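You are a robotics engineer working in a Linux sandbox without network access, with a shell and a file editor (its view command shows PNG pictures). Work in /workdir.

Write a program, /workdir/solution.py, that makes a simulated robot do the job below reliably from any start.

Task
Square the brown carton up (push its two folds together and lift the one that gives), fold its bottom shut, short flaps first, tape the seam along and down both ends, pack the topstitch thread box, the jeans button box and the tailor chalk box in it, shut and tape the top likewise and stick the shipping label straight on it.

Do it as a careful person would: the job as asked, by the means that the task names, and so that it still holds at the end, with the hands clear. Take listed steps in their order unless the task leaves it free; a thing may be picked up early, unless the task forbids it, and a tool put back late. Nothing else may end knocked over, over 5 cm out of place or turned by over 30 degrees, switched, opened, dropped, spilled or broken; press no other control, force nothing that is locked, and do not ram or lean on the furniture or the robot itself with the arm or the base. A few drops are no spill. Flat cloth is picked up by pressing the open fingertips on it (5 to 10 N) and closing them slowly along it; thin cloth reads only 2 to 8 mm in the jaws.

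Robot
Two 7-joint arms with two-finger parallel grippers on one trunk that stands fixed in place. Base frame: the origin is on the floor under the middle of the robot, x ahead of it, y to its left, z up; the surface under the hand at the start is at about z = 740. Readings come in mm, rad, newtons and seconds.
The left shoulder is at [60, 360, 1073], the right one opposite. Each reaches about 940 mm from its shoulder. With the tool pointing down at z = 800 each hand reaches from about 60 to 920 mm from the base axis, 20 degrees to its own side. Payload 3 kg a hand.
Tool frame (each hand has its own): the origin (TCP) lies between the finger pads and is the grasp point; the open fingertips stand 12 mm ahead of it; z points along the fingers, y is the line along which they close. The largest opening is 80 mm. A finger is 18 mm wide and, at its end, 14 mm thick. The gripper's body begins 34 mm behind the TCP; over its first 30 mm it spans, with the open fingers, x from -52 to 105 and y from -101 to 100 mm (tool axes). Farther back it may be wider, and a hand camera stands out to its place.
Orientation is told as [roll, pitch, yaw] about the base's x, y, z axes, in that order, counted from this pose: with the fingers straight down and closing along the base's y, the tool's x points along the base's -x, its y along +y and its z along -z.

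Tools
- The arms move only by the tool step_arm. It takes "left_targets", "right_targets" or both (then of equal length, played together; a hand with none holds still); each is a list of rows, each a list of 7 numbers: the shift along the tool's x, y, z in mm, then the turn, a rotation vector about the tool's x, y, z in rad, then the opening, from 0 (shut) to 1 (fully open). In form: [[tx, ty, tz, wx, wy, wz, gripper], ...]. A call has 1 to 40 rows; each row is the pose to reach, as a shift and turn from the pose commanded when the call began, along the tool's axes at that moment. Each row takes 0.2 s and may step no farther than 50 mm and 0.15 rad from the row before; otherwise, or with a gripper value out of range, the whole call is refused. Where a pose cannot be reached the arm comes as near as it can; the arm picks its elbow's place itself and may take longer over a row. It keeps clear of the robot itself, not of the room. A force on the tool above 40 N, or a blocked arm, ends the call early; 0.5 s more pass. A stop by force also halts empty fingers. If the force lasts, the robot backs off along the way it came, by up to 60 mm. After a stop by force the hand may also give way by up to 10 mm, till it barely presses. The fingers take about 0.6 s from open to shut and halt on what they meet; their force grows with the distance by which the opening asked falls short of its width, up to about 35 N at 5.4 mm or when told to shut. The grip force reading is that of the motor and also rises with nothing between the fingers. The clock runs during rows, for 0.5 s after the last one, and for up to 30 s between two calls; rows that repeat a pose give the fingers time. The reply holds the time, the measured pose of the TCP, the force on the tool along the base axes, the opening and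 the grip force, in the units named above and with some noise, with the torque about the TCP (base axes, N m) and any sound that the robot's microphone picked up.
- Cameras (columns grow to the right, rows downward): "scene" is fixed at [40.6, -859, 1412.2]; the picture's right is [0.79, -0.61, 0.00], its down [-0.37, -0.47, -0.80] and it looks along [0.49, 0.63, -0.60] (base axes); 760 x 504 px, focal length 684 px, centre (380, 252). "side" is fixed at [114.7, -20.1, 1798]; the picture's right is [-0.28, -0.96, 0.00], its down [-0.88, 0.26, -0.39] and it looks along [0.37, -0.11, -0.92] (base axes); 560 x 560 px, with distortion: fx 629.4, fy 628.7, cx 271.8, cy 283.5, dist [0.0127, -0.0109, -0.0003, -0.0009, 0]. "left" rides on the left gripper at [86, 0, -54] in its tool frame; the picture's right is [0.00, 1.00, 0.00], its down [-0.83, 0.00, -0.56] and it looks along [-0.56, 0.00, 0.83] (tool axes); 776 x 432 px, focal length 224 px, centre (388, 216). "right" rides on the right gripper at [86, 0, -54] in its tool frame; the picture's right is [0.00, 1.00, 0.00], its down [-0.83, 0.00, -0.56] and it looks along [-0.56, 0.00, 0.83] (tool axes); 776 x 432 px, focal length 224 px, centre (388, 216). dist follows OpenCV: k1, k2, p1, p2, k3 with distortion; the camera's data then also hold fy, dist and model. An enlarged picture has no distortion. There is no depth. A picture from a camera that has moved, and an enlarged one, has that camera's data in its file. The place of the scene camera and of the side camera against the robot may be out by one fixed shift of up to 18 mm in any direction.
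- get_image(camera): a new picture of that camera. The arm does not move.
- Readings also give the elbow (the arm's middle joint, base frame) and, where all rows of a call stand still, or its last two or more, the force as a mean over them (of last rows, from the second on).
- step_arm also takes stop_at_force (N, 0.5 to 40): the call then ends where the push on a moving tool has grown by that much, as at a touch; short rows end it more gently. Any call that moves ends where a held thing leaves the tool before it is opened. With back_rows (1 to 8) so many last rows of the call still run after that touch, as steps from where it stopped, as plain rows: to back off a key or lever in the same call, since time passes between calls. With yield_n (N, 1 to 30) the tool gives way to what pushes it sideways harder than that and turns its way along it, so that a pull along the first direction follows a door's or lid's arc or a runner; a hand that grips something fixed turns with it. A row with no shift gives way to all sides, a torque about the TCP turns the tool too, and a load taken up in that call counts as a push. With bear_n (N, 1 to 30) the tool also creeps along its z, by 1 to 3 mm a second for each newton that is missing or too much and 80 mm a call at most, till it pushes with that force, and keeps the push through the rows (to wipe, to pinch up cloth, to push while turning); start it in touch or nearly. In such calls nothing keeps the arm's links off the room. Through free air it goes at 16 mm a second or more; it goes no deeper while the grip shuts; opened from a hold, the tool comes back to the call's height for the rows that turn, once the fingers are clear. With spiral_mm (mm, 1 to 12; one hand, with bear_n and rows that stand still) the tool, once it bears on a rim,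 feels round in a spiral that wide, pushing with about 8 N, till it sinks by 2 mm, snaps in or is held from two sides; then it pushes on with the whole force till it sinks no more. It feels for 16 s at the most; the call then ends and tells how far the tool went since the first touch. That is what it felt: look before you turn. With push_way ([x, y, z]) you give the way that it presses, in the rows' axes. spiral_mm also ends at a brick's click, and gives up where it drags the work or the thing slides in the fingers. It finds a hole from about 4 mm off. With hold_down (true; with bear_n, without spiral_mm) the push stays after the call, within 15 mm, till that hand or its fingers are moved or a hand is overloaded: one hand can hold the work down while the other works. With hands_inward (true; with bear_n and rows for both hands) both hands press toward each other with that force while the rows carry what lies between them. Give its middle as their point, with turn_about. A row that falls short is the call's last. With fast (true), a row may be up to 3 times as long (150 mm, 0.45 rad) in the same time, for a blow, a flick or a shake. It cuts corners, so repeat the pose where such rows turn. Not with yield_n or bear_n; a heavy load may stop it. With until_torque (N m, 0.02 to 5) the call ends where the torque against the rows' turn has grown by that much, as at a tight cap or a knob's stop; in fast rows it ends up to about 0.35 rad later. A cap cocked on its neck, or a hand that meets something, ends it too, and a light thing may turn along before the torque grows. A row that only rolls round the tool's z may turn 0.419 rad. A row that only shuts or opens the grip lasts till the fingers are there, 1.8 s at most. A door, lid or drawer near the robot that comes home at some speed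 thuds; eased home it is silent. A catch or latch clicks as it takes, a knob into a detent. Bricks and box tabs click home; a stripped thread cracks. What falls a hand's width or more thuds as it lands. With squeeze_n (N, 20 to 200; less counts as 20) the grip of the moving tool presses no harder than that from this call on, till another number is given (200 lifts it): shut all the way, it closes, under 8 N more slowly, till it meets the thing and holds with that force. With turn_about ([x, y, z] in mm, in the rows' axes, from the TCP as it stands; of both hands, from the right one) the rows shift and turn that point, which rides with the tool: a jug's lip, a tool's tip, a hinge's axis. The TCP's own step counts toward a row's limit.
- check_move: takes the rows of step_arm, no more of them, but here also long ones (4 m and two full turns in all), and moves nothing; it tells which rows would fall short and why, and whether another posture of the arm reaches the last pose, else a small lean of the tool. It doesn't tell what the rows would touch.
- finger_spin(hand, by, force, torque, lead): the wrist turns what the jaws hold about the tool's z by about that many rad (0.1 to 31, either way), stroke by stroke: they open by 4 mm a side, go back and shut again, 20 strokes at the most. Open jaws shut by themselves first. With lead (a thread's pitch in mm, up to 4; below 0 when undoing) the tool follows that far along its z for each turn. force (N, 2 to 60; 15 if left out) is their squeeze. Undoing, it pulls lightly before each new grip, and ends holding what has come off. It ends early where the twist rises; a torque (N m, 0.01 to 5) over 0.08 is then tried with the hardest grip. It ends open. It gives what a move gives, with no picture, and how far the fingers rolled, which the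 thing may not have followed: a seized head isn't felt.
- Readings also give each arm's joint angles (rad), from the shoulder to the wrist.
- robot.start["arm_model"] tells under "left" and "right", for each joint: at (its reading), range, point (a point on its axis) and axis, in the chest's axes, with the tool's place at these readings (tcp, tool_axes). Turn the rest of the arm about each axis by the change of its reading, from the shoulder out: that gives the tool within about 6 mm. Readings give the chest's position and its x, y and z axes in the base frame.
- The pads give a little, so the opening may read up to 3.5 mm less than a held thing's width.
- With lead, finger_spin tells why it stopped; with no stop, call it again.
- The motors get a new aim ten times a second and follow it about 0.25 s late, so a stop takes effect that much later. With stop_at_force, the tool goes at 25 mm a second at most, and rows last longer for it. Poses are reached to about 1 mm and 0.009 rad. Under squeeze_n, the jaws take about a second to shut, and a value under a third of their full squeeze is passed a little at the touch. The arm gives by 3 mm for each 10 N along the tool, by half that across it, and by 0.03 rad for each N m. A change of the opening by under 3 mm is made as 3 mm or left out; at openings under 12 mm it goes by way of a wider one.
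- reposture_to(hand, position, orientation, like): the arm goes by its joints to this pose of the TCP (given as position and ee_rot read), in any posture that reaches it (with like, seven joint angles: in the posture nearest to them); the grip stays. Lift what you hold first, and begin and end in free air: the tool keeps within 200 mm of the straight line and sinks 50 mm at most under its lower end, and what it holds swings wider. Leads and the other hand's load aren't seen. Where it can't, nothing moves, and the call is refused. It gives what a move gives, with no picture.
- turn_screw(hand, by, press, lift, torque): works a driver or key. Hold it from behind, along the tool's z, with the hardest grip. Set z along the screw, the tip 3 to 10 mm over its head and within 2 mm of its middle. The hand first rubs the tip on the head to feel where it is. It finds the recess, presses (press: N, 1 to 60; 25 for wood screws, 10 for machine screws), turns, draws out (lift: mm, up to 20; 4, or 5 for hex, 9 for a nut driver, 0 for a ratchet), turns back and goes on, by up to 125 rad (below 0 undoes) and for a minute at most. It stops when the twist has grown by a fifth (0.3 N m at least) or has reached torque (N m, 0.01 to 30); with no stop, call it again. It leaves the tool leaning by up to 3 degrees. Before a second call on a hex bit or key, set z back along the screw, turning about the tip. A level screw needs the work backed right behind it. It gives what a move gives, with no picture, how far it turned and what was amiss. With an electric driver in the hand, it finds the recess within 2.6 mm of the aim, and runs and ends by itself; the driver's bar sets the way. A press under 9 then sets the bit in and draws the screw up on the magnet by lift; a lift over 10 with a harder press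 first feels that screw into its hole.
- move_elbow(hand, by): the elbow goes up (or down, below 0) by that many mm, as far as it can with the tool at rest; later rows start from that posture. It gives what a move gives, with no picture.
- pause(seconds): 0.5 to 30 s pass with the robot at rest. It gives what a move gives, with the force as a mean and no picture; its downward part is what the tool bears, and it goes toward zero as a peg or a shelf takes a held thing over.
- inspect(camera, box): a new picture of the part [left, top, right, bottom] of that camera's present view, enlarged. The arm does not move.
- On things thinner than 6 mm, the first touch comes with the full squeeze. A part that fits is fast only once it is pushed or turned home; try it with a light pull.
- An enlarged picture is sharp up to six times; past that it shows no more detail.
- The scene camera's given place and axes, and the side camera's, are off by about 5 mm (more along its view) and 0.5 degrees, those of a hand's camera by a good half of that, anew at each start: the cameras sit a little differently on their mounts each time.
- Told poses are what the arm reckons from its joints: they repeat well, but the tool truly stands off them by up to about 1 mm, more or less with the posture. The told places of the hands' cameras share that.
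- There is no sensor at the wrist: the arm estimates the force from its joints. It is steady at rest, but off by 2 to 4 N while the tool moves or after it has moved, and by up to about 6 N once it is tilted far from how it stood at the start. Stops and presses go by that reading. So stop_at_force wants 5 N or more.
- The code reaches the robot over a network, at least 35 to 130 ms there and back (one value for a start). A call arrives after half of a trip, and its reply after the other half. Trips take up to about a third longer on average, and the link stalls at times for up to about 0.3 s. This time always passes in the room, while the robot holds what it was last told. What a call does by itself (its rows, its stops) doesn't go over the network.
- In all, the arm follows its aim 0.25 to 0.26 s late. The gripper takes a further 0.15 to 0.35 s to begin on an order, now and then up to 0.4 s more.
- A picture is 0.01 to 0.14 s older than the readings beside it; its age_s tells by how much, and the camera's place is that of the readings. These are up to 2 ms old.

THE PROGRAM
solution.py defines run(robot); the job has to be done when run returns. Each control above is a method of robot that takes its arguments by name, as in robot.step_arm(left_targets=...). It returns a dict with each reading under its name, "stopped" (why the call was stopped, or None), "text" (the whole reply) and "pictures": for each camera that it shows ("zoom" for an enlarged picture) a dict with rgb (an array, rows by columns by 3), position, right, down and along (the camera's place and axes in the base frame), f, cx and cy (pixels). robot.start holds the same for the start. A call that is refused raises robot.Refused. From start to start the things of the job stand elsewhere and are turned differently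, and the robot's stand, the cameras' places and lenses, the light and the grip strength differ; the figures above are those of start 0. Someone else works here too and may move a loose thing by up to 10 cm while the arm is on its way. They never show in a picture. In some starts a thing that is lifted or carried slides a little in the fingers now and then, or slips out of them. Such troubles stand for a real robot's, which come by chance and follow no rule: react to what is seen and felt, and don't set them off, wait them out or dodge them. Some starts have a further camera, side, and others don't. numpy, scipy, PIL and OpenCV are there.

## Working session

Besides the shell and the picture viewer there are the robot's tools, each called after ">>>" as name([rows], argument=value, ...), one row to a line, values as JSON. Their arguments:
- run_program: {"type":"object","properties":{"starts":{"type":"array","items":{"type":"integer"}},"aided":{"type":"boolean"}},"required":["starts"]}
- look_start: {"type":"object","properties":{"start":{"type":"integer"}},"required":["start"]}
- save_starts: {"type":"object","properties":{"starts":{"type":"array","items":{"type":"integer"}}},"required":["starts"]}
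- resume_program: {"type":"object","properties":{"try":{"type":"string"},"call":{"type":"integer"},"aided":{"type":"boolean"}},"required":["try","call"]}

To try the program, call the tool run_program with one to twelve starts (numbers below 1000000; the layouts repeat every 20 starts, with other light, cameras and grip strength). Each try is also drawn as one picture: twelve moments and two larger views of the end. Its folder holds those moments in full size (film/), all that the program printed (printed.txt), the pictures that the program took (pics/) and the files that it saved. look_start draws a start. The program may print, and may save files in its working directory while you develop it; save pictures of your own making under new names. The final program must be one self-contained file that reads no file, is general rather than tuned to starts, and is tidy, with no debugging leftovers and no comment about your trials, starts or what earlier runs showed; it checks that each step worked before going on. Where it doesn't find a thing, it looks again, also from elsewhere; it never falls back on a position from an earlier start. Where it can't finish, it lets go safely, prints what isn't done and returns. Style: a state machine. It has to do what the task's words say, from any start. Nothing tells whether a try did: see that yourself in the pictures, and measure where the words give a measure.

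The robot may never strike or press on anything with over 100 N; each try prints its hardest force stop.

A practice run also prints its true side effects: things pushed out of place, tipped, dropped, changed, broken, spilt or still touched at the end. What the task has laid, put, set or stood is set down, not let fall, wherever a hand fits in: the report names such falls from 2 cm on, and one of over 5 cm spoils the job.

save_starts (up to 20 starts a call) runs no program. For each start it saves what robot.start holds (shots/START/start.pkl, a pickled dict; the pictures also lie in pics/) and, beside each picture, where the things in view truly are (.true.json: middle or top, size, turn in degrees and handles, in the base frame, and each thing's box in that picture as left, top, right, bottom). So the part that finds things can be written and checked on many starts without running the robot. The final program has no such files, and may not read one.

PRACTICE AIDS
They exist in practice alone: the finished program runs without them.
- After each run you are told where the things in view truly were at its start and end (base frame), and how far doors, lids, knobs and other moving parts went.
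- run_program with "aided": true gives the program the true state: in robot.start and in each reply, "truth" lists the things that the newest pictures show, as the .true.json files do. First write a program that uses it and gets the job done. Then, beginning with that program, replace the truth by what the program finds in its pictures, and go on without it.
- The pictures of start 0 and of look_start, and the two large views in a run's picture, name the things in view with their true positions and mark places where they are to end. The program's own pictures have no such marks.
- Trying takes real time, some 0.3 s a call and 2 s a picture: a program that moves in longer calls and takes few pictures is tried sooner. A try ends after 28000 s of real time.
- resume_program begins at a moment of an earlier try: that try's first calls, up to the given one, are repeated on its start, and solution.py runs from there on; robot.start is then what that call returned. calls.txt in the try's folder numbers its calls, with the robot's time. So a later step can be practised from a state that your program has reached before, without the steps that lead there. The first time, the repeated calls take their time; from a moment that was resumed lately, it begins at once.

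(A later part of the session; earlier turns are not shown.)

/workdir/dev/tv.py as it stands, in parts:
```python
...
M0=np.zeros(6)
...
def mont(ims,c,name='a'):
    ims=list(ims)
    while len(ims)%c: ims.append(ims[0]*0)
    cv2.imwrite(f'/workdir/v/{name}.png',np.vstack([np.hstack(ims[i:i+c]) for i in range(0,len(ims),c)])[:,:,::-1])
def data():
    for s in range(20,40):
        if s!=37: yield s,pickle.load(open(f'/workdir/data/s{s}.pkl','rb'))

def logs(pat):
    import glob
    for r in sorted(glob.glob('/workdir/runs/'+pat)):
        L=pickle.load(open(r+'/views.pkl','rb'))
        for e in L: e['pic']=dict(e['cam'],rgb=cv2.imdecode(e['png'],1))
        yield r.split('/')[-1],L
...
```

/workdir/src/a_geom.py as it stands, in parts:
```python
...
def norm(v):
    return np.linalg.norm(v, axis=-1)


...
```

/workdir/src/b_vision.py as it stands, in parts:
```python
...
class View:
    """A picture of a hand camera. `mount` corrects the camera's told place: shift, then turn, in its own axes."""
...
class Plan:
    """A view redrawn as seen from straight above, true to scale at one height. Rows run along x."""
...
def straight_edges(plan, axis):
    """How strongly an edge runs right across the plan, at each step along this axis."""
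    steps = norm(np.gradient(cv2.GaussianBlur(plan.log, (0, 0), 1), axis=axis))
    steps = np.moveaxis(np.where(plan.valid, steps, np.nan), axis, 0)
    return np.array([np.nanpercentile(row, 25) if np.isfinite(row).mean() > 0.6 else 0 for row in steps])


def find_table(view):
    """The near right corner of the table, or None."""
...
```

View /workdir/v/a.png

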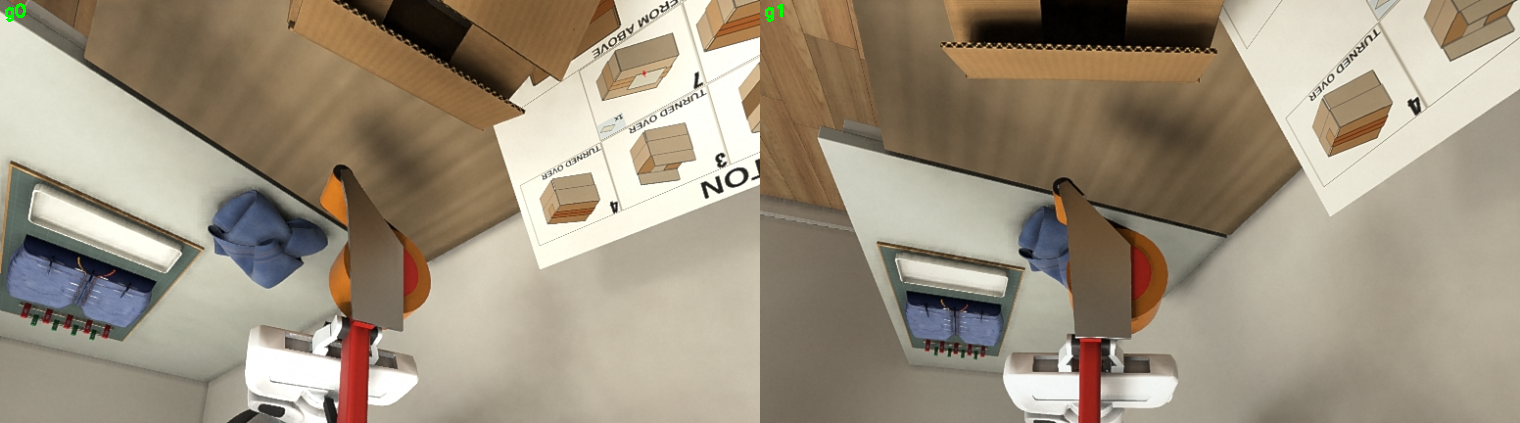

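```bash
cd /workdir; python3 - <<'E'
exec(open('dev/tv.py').read())
for r,L in logs('06[0-7]_start*'):
    if not L or L[0]['state']!='survey': continue
    e=L[0]; v=View(e['pic'],M0); print(r,find_table(v))
    if r=='067_start18':
        plan = Plan(v, (120, 520), (-680, 200), 0, 3); print(np.round(straight_edges(plan,0)*100).astype(int).tolist())
        im=np.clip(np.exp(plan.log),0,255).astype('uint8'); mont([np.vstack([e['pic']['rgb'],cv2.resize(im,(776,354))])],1)
E
```

```text
067_start0 Place(x=246.0, y=np.float64(-883.0), yaw=0)
067_start14 Place(x=435.0, y=np.float64(-820.0), yaw=0)
067_start18 Place(x=177.0, y=np.float64(-733.0), yaw=0)
[0, 0, 0, 0, 0, 0, 0, 0, 0, 0, 0, 0, 0, 7, 17, 22, 9, 5, 6, 11, 8, 4, 1, 2, 3, 4, 3, 2, 1, 1, 1, 1, 2, 2, 2, 4, 4, 3, 1, 1, 1, 1, 1, 1, 0, 0, 0, 0, 0, 0, 0, 0, 0, 0, 0, 0, 0, 1, 0, 1, 1, 1, 1, 1, 1, 0, 1, 0, 0, 0, 0, 0, 0, 0, 0, 0, 0, 0, 0, 0, 0, 0, 0, 0, 0, 0, 0, 0, 0, 0, 1, 1, 1, 1, 1, 1, 1, 1, 1, 1, 1, 0, 0, 0, 0, 0, 0, 0, 0, 0, 0, 0, 0, 0, 0, 0, 0, 0, 1, 1, 1, 2, 2, 2, 1, 1, 1, 1, 1, 1, 1, 1, 0, 0]
067_start2 Place(x=297.0, y=np.float64(-886.0), yaw=0)
```

View /workdir/v/a.png

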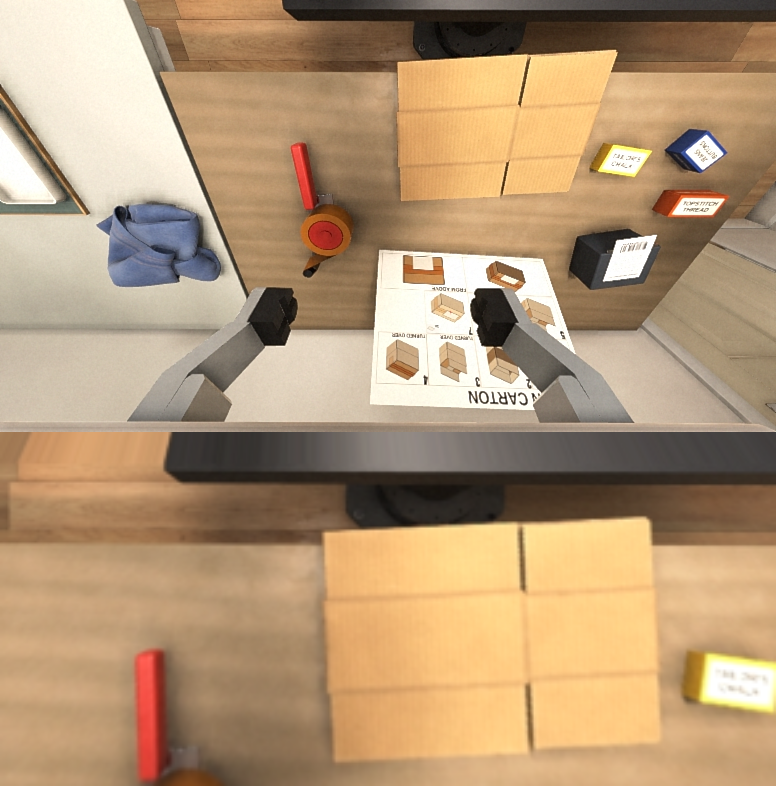

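```bash
cd /workdir; python3 - <<'E'
exec(open('dev/tv.py').read())
LAY=pickle.load(open('data/lay.pkl','rb'))
V=[(s,View(d['R'],M0)) for s,d in data()]+[(int(r.split('start')[1])+20,View(L[0]['pic'],M0)) for r,L in logs('067_start*')]
def prof(plan,axis,pc):
    steps = norm(np.gradient(cv2.GaussianBlur(plan.log, (0, 0), 1), axis=axis))
    steps = np.moveaxis(np.where(plan.valid, steps, np.nan), axis, 0)
    return np.array([np.nanpercentile(row, pc) if np.isfinite(row).mean() > 0.6 else 0 for row in steps])
for s,v in V:
    t=LAY[s]['table'][0]; plan=Plan(v,(120,520),(-700,300),0,3); o=[]
    for pc in (25,45,55):
        p=prof(plan,0,pc)*100; near=abs(plan.xs-t)<22; i=np.where(near,p,0).argmax(); o+=['%d: edge %.1f after %.1f'%(plan.xs[i],p[i],p[i+4:].max())]
    print(s,int(t),' | '.join(o))
E
```

```text
20 264 264: edge 5.1 after 2.8 | 267: edge 8.1 after 8.6 | 267: edge 10.5 after 16.2
21 297 297: edge 12.8 after 1.4 | 297: edge 21.7 after 2.8 | 297: edge 22.8 after 3.6
22 294 294: edge 19.7 after 2.3 | 294: edge 23.4 after 3.2 | 294: edge 26.1 after 4.3
23 297 297: edge 13.3 after 2.1 | 297: edge 16.7 after 3.6 | 297: edge 18.8 after 6.6
24 348 348: edge 4.7 after 2.0 | 348: edge 9.2 after 2.7 | 348: edge 14.0 after 3.7
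25 243 243: edge 15.7 after 1.3 | 243: edge 22.8 after 2.6 | 243: edge 27.3 after 3.6
26 246 246: edge 4.8 after 1.8 | 246: edge 10.8 after 2.5 | 246: edge 12.7 after 3.1
27 243 243: edge 18.0 after 2.1 | 243: edge 37.8 after 6.1 | 243: edge 40.7 after 9.1
28 291 291: edge 26.4 after 2.3 | 291: edge 31.0 after 2.9 | 291: edge 35.5 after 3.4
29 345 345: edge 21.0 after 1.3 | 345: edge 25.2 after 2.4 | 345: edge 27.6 after 2.9
30 342 342: edge 11.1 after 1.8 | 342: edge 18.1 after 3.0 | 342: edge 20.5 after 3.7
31 246 246: edge 21.4 after 1.6 | 246: edge 28.5 after 2.4 | 246: edge 30.5 after 3.0
32 291 291: edge 22.6 after 1.8 | 291: edge 24.2 after 2.6 | 291: edge 25.0 after 3.3
33 300 300: edge 14.0 after 2.4 | 300: edge 20.2 after 3.1 | 300: edge 21.6 after 3.5
34 441 432: edge 14.9 after 12.5 | 432: edge 29.8 after 14.4 | 432: edge 40.2 after 14.9
35 294 297: edge 8.0 after 1.6 | 297: edge 15.5 after 2.3 | 297: edge 22.5 after 2.7
36 339 339: edge 8.6 after 1.3 | 342: edge 15.2 after 2.1 | 342: edge 17.0 after 2.4
38 246 246: edge 0.6 after 2.2 | 243: edge 4.2 after 3.3 | 243: edge 5.5 after 3.9
39 297 297: edge 18.5 after 1.6 | 294: edge 23.9 after 2.3 | 294: edge 25.6 after 3.0
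20 264 246: edge 6.5 after 2.6 | 246: edge 9.3 after 3.8 | 246: edge 10.5 after 11.2
34 441 435: edge 11.3 after 3.3 | 435: edge 17.2 after 4.8 | 435: edge 21.1 after 6.4
38 246 228: edge 3.9 after 1.6 | 246: edge 13.9 after 2.5 | 246: edge 19.6 after 3.0
22 294 297: edge 9.0 after 2.4 | 297: edge 18.5 after 3.8 | 297: edge 23.1 after 5.5
```

```bash
cd /workdir; python3 - <<'E'
exec(open('dev/tv.py').read())
for s,d in list(data())[:2]:
    for k,p in d.items():
        if k!='truth': print(s,k,np.round(p['position']),np.round(p['along'],2),round(p['f']))
for r,L in logs('067_start18'):
    for e in L[:8]: print(e['n'],e['hand'],np.round(e['pic']['position']),np.round(e['pic']['along'],2),round(e['pic']['f']))
E
```

```text
20 L [ 313.  200. 1183.] [ 0.6  0.  -0.8] 224
20 R [ 313. -300. 1183.] [ 0.6  0.  -0.8] 224
20 carton [ 313. -300. 1183.] [ 0.6  0.  -0.8] 391
20 gun [ 313. -300. 1183.] [ 0.6  0.  -0.8] 569
20 label [ 445.   -8. 1000.] [ 0.6 -0.  -0.8] 224
20 gun2 [ 366. -599.  993.] [ 0.6  0.  -0.8] 224
20 thread [ 342.  238. 1005.] [ 0.1 -0.3 -0.9] 224
20 chalk [ 378.   13. 1005.] [ 0.3 -0.1 -0.9] 224
20 button [ 487.  183. 1004.] [ 0.1 -0.3 -0.9] 224
21 L [ 314.  202. 1183.] [ 0.6 -0.  -0.8] 224
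21 R [ 313. -300. 1183.] [ 0.6  0.  -0.8] 224
21 carton [ 313. -300. 1183.] [ 0.6  0.  -0.8] 401
21 gun [ 314. -300. 1183.] [ 0.6  0.  -0.8] 569
21 label [491. 202. 999.] [ 0.5 -0.3 -0.8] 224
21 gun2 [ 366. -601.  992.] [ 0.6  0.  -0.8] 224
21 thread [ 526.   87. 1004.] [-0.1 -0.3 -0.9] 224
21 chalk [ 492.  248. 1004.] [-0.1 -0.3 -0.9] 224
21 button [ 428.   30. 1005.] [-0.3 -0.2 -0.9] 224
7 right [ 283. -330. 1205.] [ 0.5 -0.  -0.9] 224
9 left [ 284.  187. 1177.] [ 0.5  0.  -0.8] 340
11 right [ 284. -403. 1177.] [ 0.5  0.  -0.8] 331
12 right [ 285. -403. 1177.] [ 0.5 -0.  -0.8] 224
15 left [ 485.  231. 1178.] [-0.2 -0.5 -0.8] 328
18 right [ 432. -273. 1177.] [-0.1  0.5 -0.8] 338
20 right [ 380. -496.  963.] [ 0.6  0.  -0.8] 224
34 left [ 212.  133. 1188.] [ 0.4 -0.7 -0.7] 370
```

```bash
cd /workdir; ls; wc -l src/*.py; ls runs | tail -20
```

```text
__pycache__
data
dev
pics
runs
shots
solution.py
src
start0
v
  123 src/a_geom.py
  504 src/b_vision.py
  171 src/c_arms.py
  260 src/d_paths.py
  695 src/e_job.py
  123 src/z_dev.py
 1876 total
060_start7
061_start7
062_start7
063_start7
064_start7
065_start7
066_start0
066_start11
066_start14
066_start18
066_start2
066_start5
067_start0
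067_start14
067_start18
067_start2
068_start18
069_start18
070_start18
071_start18
```

```bash
cd /workdir; cat src/a_geom.py src/c_arms.py
```

```text
"""Sets up, packs, tapes and labels a carton with two arms.

Lengths are in mm and angles in degrees. Heights called h are counted from the table top.
"""
from collections import namedtuple
from itertools import product

import cv2
import numpy as np
from scipy.optimize import least_squares
from scipy.spatial.transform import Rotation

X, Y, Z = np.eye(3)
HANDS = ("left", "right")
SIDE = {"left": 1, "right": -1}

TABLE_Z, TABLE_DEPTH, TABLE_WIDTH = 740.0, 700.0, 1200.0
LENGTH, WIDTH, FLAP = 223.0, 154.0, 76.0    # the carton, between the middles of its walls
LONG_HINGE, SHORT_HINGE = 51.0, 47.0        # from half the height of the walls
LABEL_SIZE, FEEDER_HEIGHT, TAPE_WIDTH = (114.0, 76.0), 75.0, 48.0

Stance = namedtuple("Stance", "middle top")     # heights of the middle of the walls and of the shut upper end
BOTTOM_UP, UPRIGHT = Stance(126.0, 179.0), Stance(51.0, 104.0)

Good = namedtuple("Good", "size colour")    # colour: log(red / green), log(green / blue)
GOODS = {"topstitch thread box": Good((100.0, 50.0, 34.0), (0.85, 0.65)),
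         "tailor chalk box": Good((80.0, 52.0, 24.0), (0.12, 1.1)),
         "jeans button box": Good((75.0, 48.0, 30.0), (-0.4, -0.6))}


class Setback(Exception):
    """A step did not work."""


# ---------------------------------------------------------------- geometry

def vec(*values):
    return np.array(values, float)


def norm(v):
    return np.linalg.norm(v, axis=-1)


def unit(v):
    v = np.asarray(v, float)
    return v / norm(v)[..., None]


def sin(angle):
    return np.sin(np.radians(angle))


def cos(angle):
    return np.cos(np.radians(angle))


def wrap(angle, period=360, about=0):
    """The angle, changed by whole periods so as to lie nearest to `about`."""
    return about + (angle - about + period / 2) % period - period / 2


def rot(axis, angle):
    return Rotation.from_rotvec(unit(axis) * np.radians(angle)).as_matrix()


def rotvec(R):
    return Rotation.from_matrix(R).as_rotvec()


def down(yaw):
    """Tool axes with the fingers straight down; the camera looks toward `yaw`."""
    return rot(Z, yaw) @ np.diag([-1.0, 1.0, -1.0])


def frame(fingers, closing):
    """Tool axes from the way the fingers point and the line along which they close."""
    z = unit(fingers)
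    y = unit(closing - z * (closing @ z))
    return np.column_stack([np.cross(y, z), y, z])


def grid(*axes):
    return np.stack(np.meshgrid(*axes, indexing="ij"), -1).reshape(-1, len(axes))


def span(low, high, step):
    return np.linspace(low, high, int(np.ceil(abs(high - low) / step)) + 1)


def around(place, radius):
    return (place.x - radius, place.x + radius), (place.y - radius, place.y + radius)


class Place(namedtuple("Place", "x y yaw")):
    """A frame on the table top: x along the thing, y to the left of that, z up."""

    @property
    def axes(self):
        c, s = cos(self.yaw), sin(self.yaw)
        return np.array([[c, -s, 0], [s, c, 0], [0, 0, 1]])

    def world(self, points):
        return np.asarray(points, float) @ self.axes.T + (self.x, self.y, TABLE_Z)

    def local(self, points):
        return (np.asarray(points, float) - (self.x, self.y, TABLE_Z)) @ self.axes

    def moved(self, along=0, across=0, turn=0):
        return Place(*self.world((along, across, 0))[:2], self.yaw + turn)

    def facing(self, yaw, period=180):
        """The same place of a symmetric thing, told with the yaw nearest to this one."""
        return Place(self.x, self.y, wrap(self.yaw, period, yaw))

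    def toward(self, other, part):
        return Place(*(np.add(self, part * np.subtract(other, self))))

    def distance(self, other):
        return np.hypot(self.x - other.x, self.y - other.y)

    def near(self, other, distance, angle):
        return self.distance(other) < distance and abs(wrap(self.yaw - other.yaw)) < angle


# ---------------------------------------------------------------- arms and cameras

Pose = namedtuple("Pose", "p R opening", defaults=(None, None, None))   # what is None stays as it is
HIGH = TABLE_Z + 340                                                    # a tool up here passes over everything


def placed(ways, place):
    """Waypoints, each {hand: pose}, taken from the frame of a place into the base frame."""
    return [{hand: Pose(None if p is None else place.world(p), None if R is None else place.axes @ R, opening)
             for hand, (p, R, opening) in way.items()} for way in ways]


def only(hand, *poses):
    return [{hand: pose} for pose in poses]


def shifted(pose, shift):
    return pose._replace(p=pose.p + shift)


def heading(hand, p):
    """The direction from a hand's shoulder to a point."""
    return np.degrees(np.arctan2(p[1] - 360 * SIDE[hand], p[0] - 60))


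def upright_posture(hand, pose):
    """Joint angles, in rad, with the elbow up and the wrist unwound, for a tool that points about down."""
    way = heading(hand, pose.p)
    roll = wrap(np.degrees(np.arctan2(-pose.R[0, 1], pose.R[1, 1])) - way, 360, -43 * SIDE[hand])
    return [np.radians(-SIDE[hand] * way), 0.1, 0, 2.1, 0, 1.0, np.radians(SIDE[hand] * roll)]


def look_pose(target, azimuth, elevation, distance):
    """The tool's pose from which its camera has the target in the middle of the part that the fingers leave free."""
    R = rot(Z, azimuth) @ rot(Y, elevation - 70) @ down(0)
    way = rot(Z, azimuth) @ vec(cos(elevation), 0, -sin(elevation))
    return Pose(target - distance * way - R @ vec(86, 0, -54), R, 80)


class Arms:
    """Moves the tools through waypoints in the base frame and keeps track of the commanded poses."""

    def __init__(self, robot):
        self.robot, self.reply, self.heard, self.moves = robot, robot.start, "", 0
        self.aim = {hand: Pose(*self.pose(hand)[:2], self.width(hand)) for hand in HANDS}

    def call(self, control, **arguments):
        try:
            reply = getattr(self.robot, control)(**arguments)
        except self.robot.Refused as refusal:
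            raise Setback(f"{control} was refused: {refusal}") from None
        if "left_position" in reply:
            self.reply = reply
        self.moves += control in ("step_arm", "reposture_to")
        self.heard += " ".join(line for line in reply["text"].splitlines() if "heard" in line)
        return reply

    def pose(self, hand):
        R = Rotation.from_euler("xyz", self.reply[hand + "_ee_rot"]).as_matrix() @ down(0)
        return Pose(np.array(self.reply[hand + "_position"]), R)

    def width(self, hand):
        return self.reply[hand + "_grip_width"]

    def force(self, hand):
        return np.array(self.reply[hand + "_ft_force"])

    def sync(self, *hands):
        for hand in hands:
            self.aim[hand] = Pose(*self.pose(hand)[:2], self.aim[hand].opening)

    def pause(self, seconds=0.6):
        self.call("pause", seconds=seconds)

    def steps(self, ways, speed, spin):
        """The waypoints, split into steps of one row each."""
        now = {hand: self.aim[hand] for hand in HANDS if any(hand in way for way in ways)}
        for way in ways:
            goal = {hand: Pose(*(old if new is None else new for old, new in zip(now[hand], way.get(hand, Pose()))))
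                    for hand in now}
            shifts = {hand: goal[hand].p - now[hand].p for hand in now}
            turns = {hand: rotvec(now[hand].R.T @ goal[hand].R) for hand in now}
            seconds = max(max(norm(shifts[hand]) / speed, np.degrees(norm(turns[hand])) / spin) for hand in now)
            count = max(1, int(np.ceil(seconds / 0.2 - 1e-6)))
            for part in np.arange(1, count + 1) / count:
                yield {hand: Pose(now[hand].p + part * shifts[hand],
                                  now[hand].R @ Rotation.from_rotvec(part * turns[hand]).as_matrix(),
                                  goal[hand].opening) for hand in now}
            now = goal

    def row(self, hand, pose):
        p, R, _ = self.aim[hand]
        return [float(v) for v in (*(R.T @ (pose.p - p)), *rotvec(R.T @ pose.R), np.clip(pose.opening / 80, 0, 1))]

    def move(self, ways, speed=200, spin=35, **options):
        """Runs through the waypoints at mm and degrees a second. Tells whether a touch that was asked for ended it."""
        steps = list(self.steps(ways, speed, spin))
        while steps:
            rows = {hand: [self.row(hand, step[hand]) for step in steps[:40]] for hand in steps[0]}
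            wide = [i for each in rows.values() for i, row in enumerate(each) if norm(row[3:6]) > 2.6]
            count = min(wide + [len(steps), 40])
            reply = self.call("step_arm", **{hand + "_targets": rows[hand][:count] for hand in rows}, **options)
            self.aim.update(steps[count - 1])
            steps = steps[count:]
            if reply["stopped"] and "as much as was asked" in reply["text"]:
                self.sync(*rows)
                return True
            if reply["stopped"] or "out of reach" in reply["text"]:
                self.sync(*HANDS)
                if "left the tool" in reply["text"]:
                    raise Setback("what the hand held slipped out")
                raise Setback("the arm was stopped" if reply["stopped"] else "a pose was out of reach")
            if "bear_n" in options:
                self.sync(*rows)
        return False

    def go(self, hand, *poses, **options):
        return self.move(only(hand, *poses), **options)

    def by(self, hand, shift, **options):
        return self.go(hand, shifted(self.aim[hand], shift), **options)

    def grip(self, hand, opening, **options):
        """Sets the fingers and gives the width at which they end."""
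        self.go(hand, Pose(opening=opening), Pose(), **options)
        self.pause()
        return self.width(hand)

    def rise(self, *hands):
        low = {hand: Pose(vec(*self.aim[hand].p[:2], HIGH)) for hand in hands if self.aim[hand].p[2] < HIGH - 10}
        if low:
            self.move([low])

    def travel(self, hand, pose, posture=None):
        """Goes up, and then by the joints to a pose in free air, with the arm in a known posture."""
        self.rise(hand)
        if pose.opening is not None and pose.opening != self.aim[hand].opening:
            self.go(hand, Pose(opening=pose.opening))
        reply = self.call("reposture_to", hand=hand, position=pose.p.tolist(),
                          orientation=Rotation.from_matrix(pose.R @ down(0)).as_euler("xyz").tolist(),
                          like=[float(q) for q in posture or upright_posture(hand, pose)])
        self.sync(hand)
        if reply["stopped"] or norm(self.aim[hand].p - pose.p) > 15:
            self.sync(*HANDS)
            raise Setback("the arm did not get there")


class Cameras:
    """The two hand cameras."""

    def __init__(self, arms):
        self.arms = arms
        self.mounts = {hand: np.zeros(6) for hand in HANDS}
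        self.first = {hand: (arms.robot.start["pictures"][hand], arms.pose(hand)) for hand in HANDS}

    def view(self, hand, points=None):
        """A new picture; enlarged, if points are given, to the part that holds them."""
        if points is None:
            picture = self.arms.call("get_image", camera=hand)["pictures"][hand]
        else:
            picture = self.arms.call("inspect", camera=hand, box=self.box(hand, points))["pictures"]["zoom"]
        return View(picture, self.mounts[hand], self.arms.width(hand))

    def box(self, hand, points):
        (picture, then), now = self.first[hand], self.arms.pose(hand)
        pixels = View(picture, self.mounts[hand]).project((points - now.p) @ now.R @ then.R.T + then.p)
        size = np.array(picture["rgb"].shape[1::-1])
        low = np.clip(pixels.min(0), 0, size - 60)
        return [int(v) for v in (*low, *np.clip(pixels.max(0), low + 60, size))]
```

```bash
cd /workdir; cat src/d_paths.py
```

```text
# ---------------------------------------------------------------- paths, each in the frame of its thing
# The flat or lying carton: x across the folds, from the middle of the lower long wall; y toward the top flaps.
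# The standing carton: x along the seam, from its middle.

ACROSS, ALONG = -90, 18                 # the seam's yaw for the short flaps; for the long flaps and the tape
CREASE_TIME = 4                         # seconds for which a crease is held bent, so that it sets
ROLLER, HANDLE_END = vec(139, -49, 29), vec(-151, -15.5, 29)    # in the frame of the tape gun
# The hand leans so that the end of the handle lies under the camera, which keeps the gun from sagging in the jaws.
GUN_GRIP = Pose(vec(-38, -15.5, 29), down(0) @ rot(Y, -17), 44)


def flat_press(across):
    """Both hands on the flat carton, to each side of its middle on a line at this yaw."""
    return {hand: Pose(vec(75, 0, 24) + 95 * SIDE[hand] * (rot(Z, across) @ X),
                       down(across + 90 + 90 * SIDE[hand]) @ rot(Y, -10), 40) for hand in HANDS}


def fold_stop(angle):
    """The left fingers as a stop at the left fold. The hand leans out of the way as the wall rises."""
    lean = np.interp(angle, (35, 70), (0, 30))
    R = rot(Y, -lean)
    return Pose(vec(-112, 0, 5 + 0.3 * lean) + R @ vec(-9, 0, 9), R @ down(0), 64)


def fold_arc(angle):
    """Where the right fold is, when the short walls stand at this angle."""
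    return vec(110 + 150 * cos(angle), 0, 150 * sin(angle))


def fold_pusher(angle):
    """The right fingers at the right fold. They meet a flat carton high up, where a push has a lever to open it."""
    return Pose(fold_arc(angle) + vec(9, 0, np.interp(angle, (6, 25), (14, 9))), down(180), 64)


def lift_fold(touch, start, angles):
    """From a touch on the right fold at the start angle, squeezes the folds together and carries that fold up."""
    squeezes = np.interp(angles, (2, 2.8, 5.5, 7, 12, 25, 45), (0, 2, 17, 17, 14, 8, 4))
    return [{"left": fold_stop(angle),
             "right": Pose(touch + fold_pusher(angle).p - fold_pusher(start).p - squeeze * X)}
            for angle, squeeze in zip(angles, squeezes)]


def bend_over(corner, start, angles):
    """The right fingers on the upper corner, which is here at the start angle."""
    return only("right", *(Pose(corner + fold_arc(angle) - fold_arc(start)) for angle in angles))


def tube_pinch(angle, slant):
    """The left fingers about the upper long flap at the bottom end of the lying carton."""
    return Pose(vec(WIDTH * cos(angle) - 30, -119, WIDTH * sin(angle) + 1), frame(rot(Z, -slant) @ Y, Z), 40)


def on_flap(hinge, out, angle, reach, tips, inner=False):
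    """The TCP's place at which the fingertips, given from the TCP, lie on a flap that is folded inward by the angle."""
    along = Z * cos(angle) - out * sin(angle)
    normal = (Z * sin(angle) + out * cos(angle)) * (-1 if inner else 1)
    return hinge + along * (reach - np.mean(tips @ along)) + normal * (2 - min(tips @ normal))


def short_flap_way(stance, angle, up=0, back=0):
    """Both hands, each with its inner finger on a short flap."""
    way = {}
    for hand in HANDS:
        out = -SIDE[hand] * X
        R = rot(Y, -SIDE[hand] * np.interp(angle, (110, 160), (30, 8))) @ down(90)
        tips = np.array([R @ vec(0, -SIDE[hand] * y, 12) for y in (40, 54)])
        reach = np.interp(angle, (0, 90, 135), (55, 48, 36))
        p = on_flap(out * 112 + Z * (stance.middle + SHORT_HINGE), out, angle, reach, tips)
        way[hand] = Pose(p + up * Z + back * out, R, 80)
    return way


def long_flap_way(stance, angle, up=0, back=0, inner=False):
    """Both hands, each with both fingers on the outer or the inner face of a long flap."""
    way = {}
    for hand in HANDS:
        out = SIDE[hand] * Y
        R = rot(X, -SIDE[hand] * (25 if inner else 32)) @ down(-90 * SIDE[hand])
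        tips = np.array([R @ vec(x, 0, 12) for x in (-9, 9)])
        reach = 58 if inner else np.interp(angle, (0, 90), (55, 48))
        p = on_flap(out * WIDTH / 2 + Z * (stance.middle + LONG_HINGE), out, angle, reach, tips, inner)
        way[hand] = Pose(p + up * Z + back * out, R, 80)
    return way


def gun_frame(stance, x, h, lean, y=0):
    """The gun with its roller at x and at h over the top. The handle leans toward the near end by `lean`."""
    R = rot(Y, -lean) @ np.column_stack([-Z, X, -Y])
    return Pose(vec(x, y, stance.top + h) - R @ ROLLER, R)


def gun_way(stance, stop, grip=GUN_GRIP):
    p, R, _ = gun_frame(stance, *stop)
    return {"right": Pose(p + R @ grip.p, R @ grip.R)}


# The roller's x, its height over the top and the gun's lean, from the far wall to the cut at the near wall.
TAPE_APPROACH = ((-30, 50, 0, -190), (110, 50, -10, -60), (134, 25, -10), (134, -42, -10))
TAPE_FAR_END = ((120, -42, -10), (119, -6, -10), (123, 6, -10), (123, 17, -10), (116, 19, -10), (107, 17, -10),
                (104, 11.5, -10), (60, 11.5, -10))
TAPE_TOP = ((0, 11.5, 0), (-40, 11.5, 10), (-90, 11.5, 20), (-110, 10.5, 20))
TAPE_NEAR_CORNER = ((-125, 12, 35), (-134, 6, 48), (-134, -15, 48))
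TAPE_NEAR_END = ((-124, -15, 48), (-124, -42, 48))
TAPE_CUT = ((-124, -42, 36), (-165, -45, 30))


def flap_press(stance, h):
    """The left fingers on both long flaps, near the end that is taped last."""
    return Pose(vec(-70, 0, stance.top + 12 + h), down(0), 64 if h > 0 else 48)


def edge_hold(stance, h, out=0):
    """The left fingers on the left edge of the top, clear of the gun."""
    R = rot(X, -35) @ down(-90)
    return Pose(vec(10, 66 + out, stance.top + 5 + h) - 12 * R[:, 2], R, 56)


def clamp_way(middle, yaw, roll, half):
    """Both hands with their fingertips `half` to each side of a point, rolled with the carton about its cross axis."""
    way = {}
    for hand in HANDS:
        out = SIDE[hand] * (rot(Z, yaw) @ Y)
        R = rot(out, SIDE[hand] * roll) @ frame(-out, np.cross(out, Z)) @ rot(Y, 12 * cos(roll))
        way[hand] = Pose(middle + out * (half + 9 * abs(R[:, 0] @ out)) - 12 * R[:, 2], R, 80)
    return way


CLAMP = 73.25
CLAMP_POSTURES = {"left": (1.0, 0.5, -0.1, 2.1, 2.66, 0.8, -2.85), "right": (-0.2, 0.46, 0, 2.2, 0.8, 1.3, -2.7)}
Quarter = namedtuple("Quarter", "start end yaws roll")
QUARTERS = (Quarter(vec(-50, 0, 149), vec(19, -29, 163), (0, -15), 0),
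            Quarter(vec(-61, -7.5, 163), vec(36, -41, 113), (-15, -23), 90))


def quarter_turn(quarter):
    """Lifts the clamped carton a little and rolls it forward onto its next side."""
    ways = []
    for part in np.linspace(0, 1, 7):
        middle = quarter.start + part * (quarter.end - quarter.start)
        middle[2] = 14 + quarter.start[2] * cos(90 * part) + quarter.end[2] * sin(90 * part)
        ways.append(clamp_way(middle, np.interp(part, (0, 1), quarter.yaws), quarter.roll + 90 * part, CLAMP))
    return ways


def good_grip(name, offset=0, turn=0):
    """The left fingers about the top of a box, across its width, with the camera tipped up."""
    _, width, height = GOODS[name].size
    return Pose(vec(offset, 0, height + 1), down(turn) @ rot(Y, 15), width + 12)


def label_hold(pitch):
    """Tool axes with the fingers pointing forward and down, one over the other."""
    return frame(vec(cos(pitch), 0, -sin(pitch)), Z) @ rot(Y, 15)


LABEL_POSTURE = (0.03, 0.54, 0.72, 2.31, -1.76, 1.1, 0.69)
LABEL_MIDDLE = vec(25, 34, UPRIGHT.top)
LABEL_LAYING = [Pose(LABEL_MIDDLE + (x, 0, h), label_hold(46)) for x, h in ((-1, 140), (-1, 93), (-19, 72), (-34, 48), (-39, 30))]
LABEL_RETREAT = [Pose(LABEL_MIDDLE + (x, 0, h), label_hold(46)) for x, h in ((-54, 34), (-74, 45))]


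# ---------------------------------------------------------------- room on the table

Block = namedtuple("Block", "place length width height slope", defaults=(0,))


def blocks_of(name, place):
    """The room that a thing takes."""
    if name in GOODS:
        return [Block(place, *GOODS[name].size)]
    if name == "label":
        return [Block(place.moved(22), 120, 120, FEEDER_HEIGHT + 2), Block(place, *LABEL_SIZE, FEEDER_HEIGHT + 2)]
    if name == "gun":
        return [Block(place.moved(-86, -15), 130, 24, 46), Block(place.moved(30, 10), 116, 108, 60),
                Block(place.moved(110, -32, -35), 100, 36, 57)]
    return [Block(place.moved(150), 300, 430, 270, 60)] if name == "leaflet" else []


def clearance(points, blocks):
    """About how far the nearest of the points is from the blocks."""
    least = 100.0
    for block in blocks:
        x, y, h = block.place.local(points).T
        gaps = np.maximum(np.maximum(abs(x) - block.length / 2, abs(y) - block.width / 2), h - block.height)
        if block.slope:
            gaps = np.maximum(gaps, h * cos(block.slope) - (x + block.length / 2) * sin(block.slope))
        least = min(least, gaps.min())
    return least


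def hand_points(pose):
    """Points on the fingers, body, camera and wrist of a hand."""
    half = (80 if pose.opening is None else pose.opening) / 2
    fingers = grid((-9, 9), (half, half + 14), (12, -5)), grid((-9, 9), [half + 26], [-25])
    parts = [*fingers, *(finger * (1, -1, 1) for finger in fingers), grid((-18, 18), span(-101, 101, 26), (-34, -110)),
             grid([-52], (-17, 17), (-47, -83)), grid((50, 78, 96, 113), (-18, 18), (-44, -88))]
    for x, y, radius, z in ((0, 0, 46, -115), (0, 0, 48, -180), (0, 0, 50, -245), (-44, 44, 26, -132)):
        parts.append(np.insert(circle(x, y, radius, 8), 2, z, 1))
    return np.vstack(parts) @ pose.R.T + pose.p


def swept(ways):
    return np.vstack([hand_points(pose) for way in ways for pose in way.values()])


def footprint(x0, x1, y0, y1):
    return grid(span(x0, x1, 25), span(y0, y1, 25), [0])


FLAT_FOOTPRINT = footprint(-112, 262, -128, 128)


def squaring_room():
    ways = [{"left": fold_stop(a), "right": fold_pusher(a)} for a in (2, 12, 55, 84)]
    ways += only("left", shifted(fold_stop(2), -14 * X), shifted(fold_stop(84), vec(-25, 0, 30)))
    leaning_wall = np.vstack([grid([-110 - h], span(-128, 128, 32), [h]) for h in (35, 55, 75, 106)])
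    return np.vstack([swept(ways + only("right", shifted(fold_pusher(2), 9 * X))), FLAT_FOOTPRINT, leaning_wall])


def taping_room(stance):
    stops = (*TAPE_APPROACH, TAPE_NEAR_CORNER[1], TAPE_CUT[-1])
    outline_of_gun = np.vstack([np.insert(circle(34, 10.5, 56, 12), 2, 29, 1), HANDLE_END])
    points = [swept([gun_way(stance, stop) for stop in stops])]
    points += [outline_of_gun @ R.T + p for p, R, _ in (gun_frame(stance, *stop) for stop in stops)]
    points += [np.insert(circle(0, 0, radius, 36), 2, 0, 1) for radius in (100, 140)]
    if stance == BOTTOM_UP:
        ways = [clamp_way(q.start, q.yaws[0], q.roll, 100) for q in QUARTERS] + quarter_turn(QUARTERS[0])[1:4]
        ways += [clamp_way(q.end, q.yaws[1], q.roll + 90, 100) for q in QUARTERS]
        points += [swept(ways), footprint(-130, 100, -130, 40)]
    return np.vstack(points)


def wrist_room(pose):
    """How far the left wrist is from the axis of the right shoulder."""
    return norm((pose.p - 210 * pose.R[:, 2])[:2] - (60, -360))


def reach_left(hand, pose):
    """By how much an arm could stretch farther than it does at this pose."""
    way = (pose.p - 210 * pose.R[:, 2] - (60, 360 * SIDE[hand], 1073)) @ pose.R
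    return 719 - np.hypot(norm(way[:2]) - 88, way[2])


def suits_arms(place, stance):
    """Whether the arms reach a carton here, and the gun's handle and the wrist that lays the label pass the shoulder."""
    ways = placed([gun_way(stance, stop) for stop in TAPE_APPROACH] + only("left", flap_press(stance, 110)), place)
    gun = gun_frame(stance, *TAPE_NEAR_CORNER[1])
    label = placed(only("left", LABEL_RETREAT[-1]), place)[0]["left"]
    return (min(reach_left(hand, pose) for way in ways for hand, pose in way.items()) > 18
            and norm(place.world(gun.p + gun.R @ HANDLE_END)[:2] - (90, -325)) > 98
            and (stance == BOTTOM_UP or wrist_room(label) > 212))


def roomiest(places, points, blocks, cost):
    """The place with enough room about the points, or the most, at the least cost; and the room there."""
    rooms = [min(clearance(place.world(points), blocks), 22) for place in places]
    best = int(np.argmax([room - cost(place) for room, place in zip(rooms, places)]))
    return places[best], rooms[best]
```

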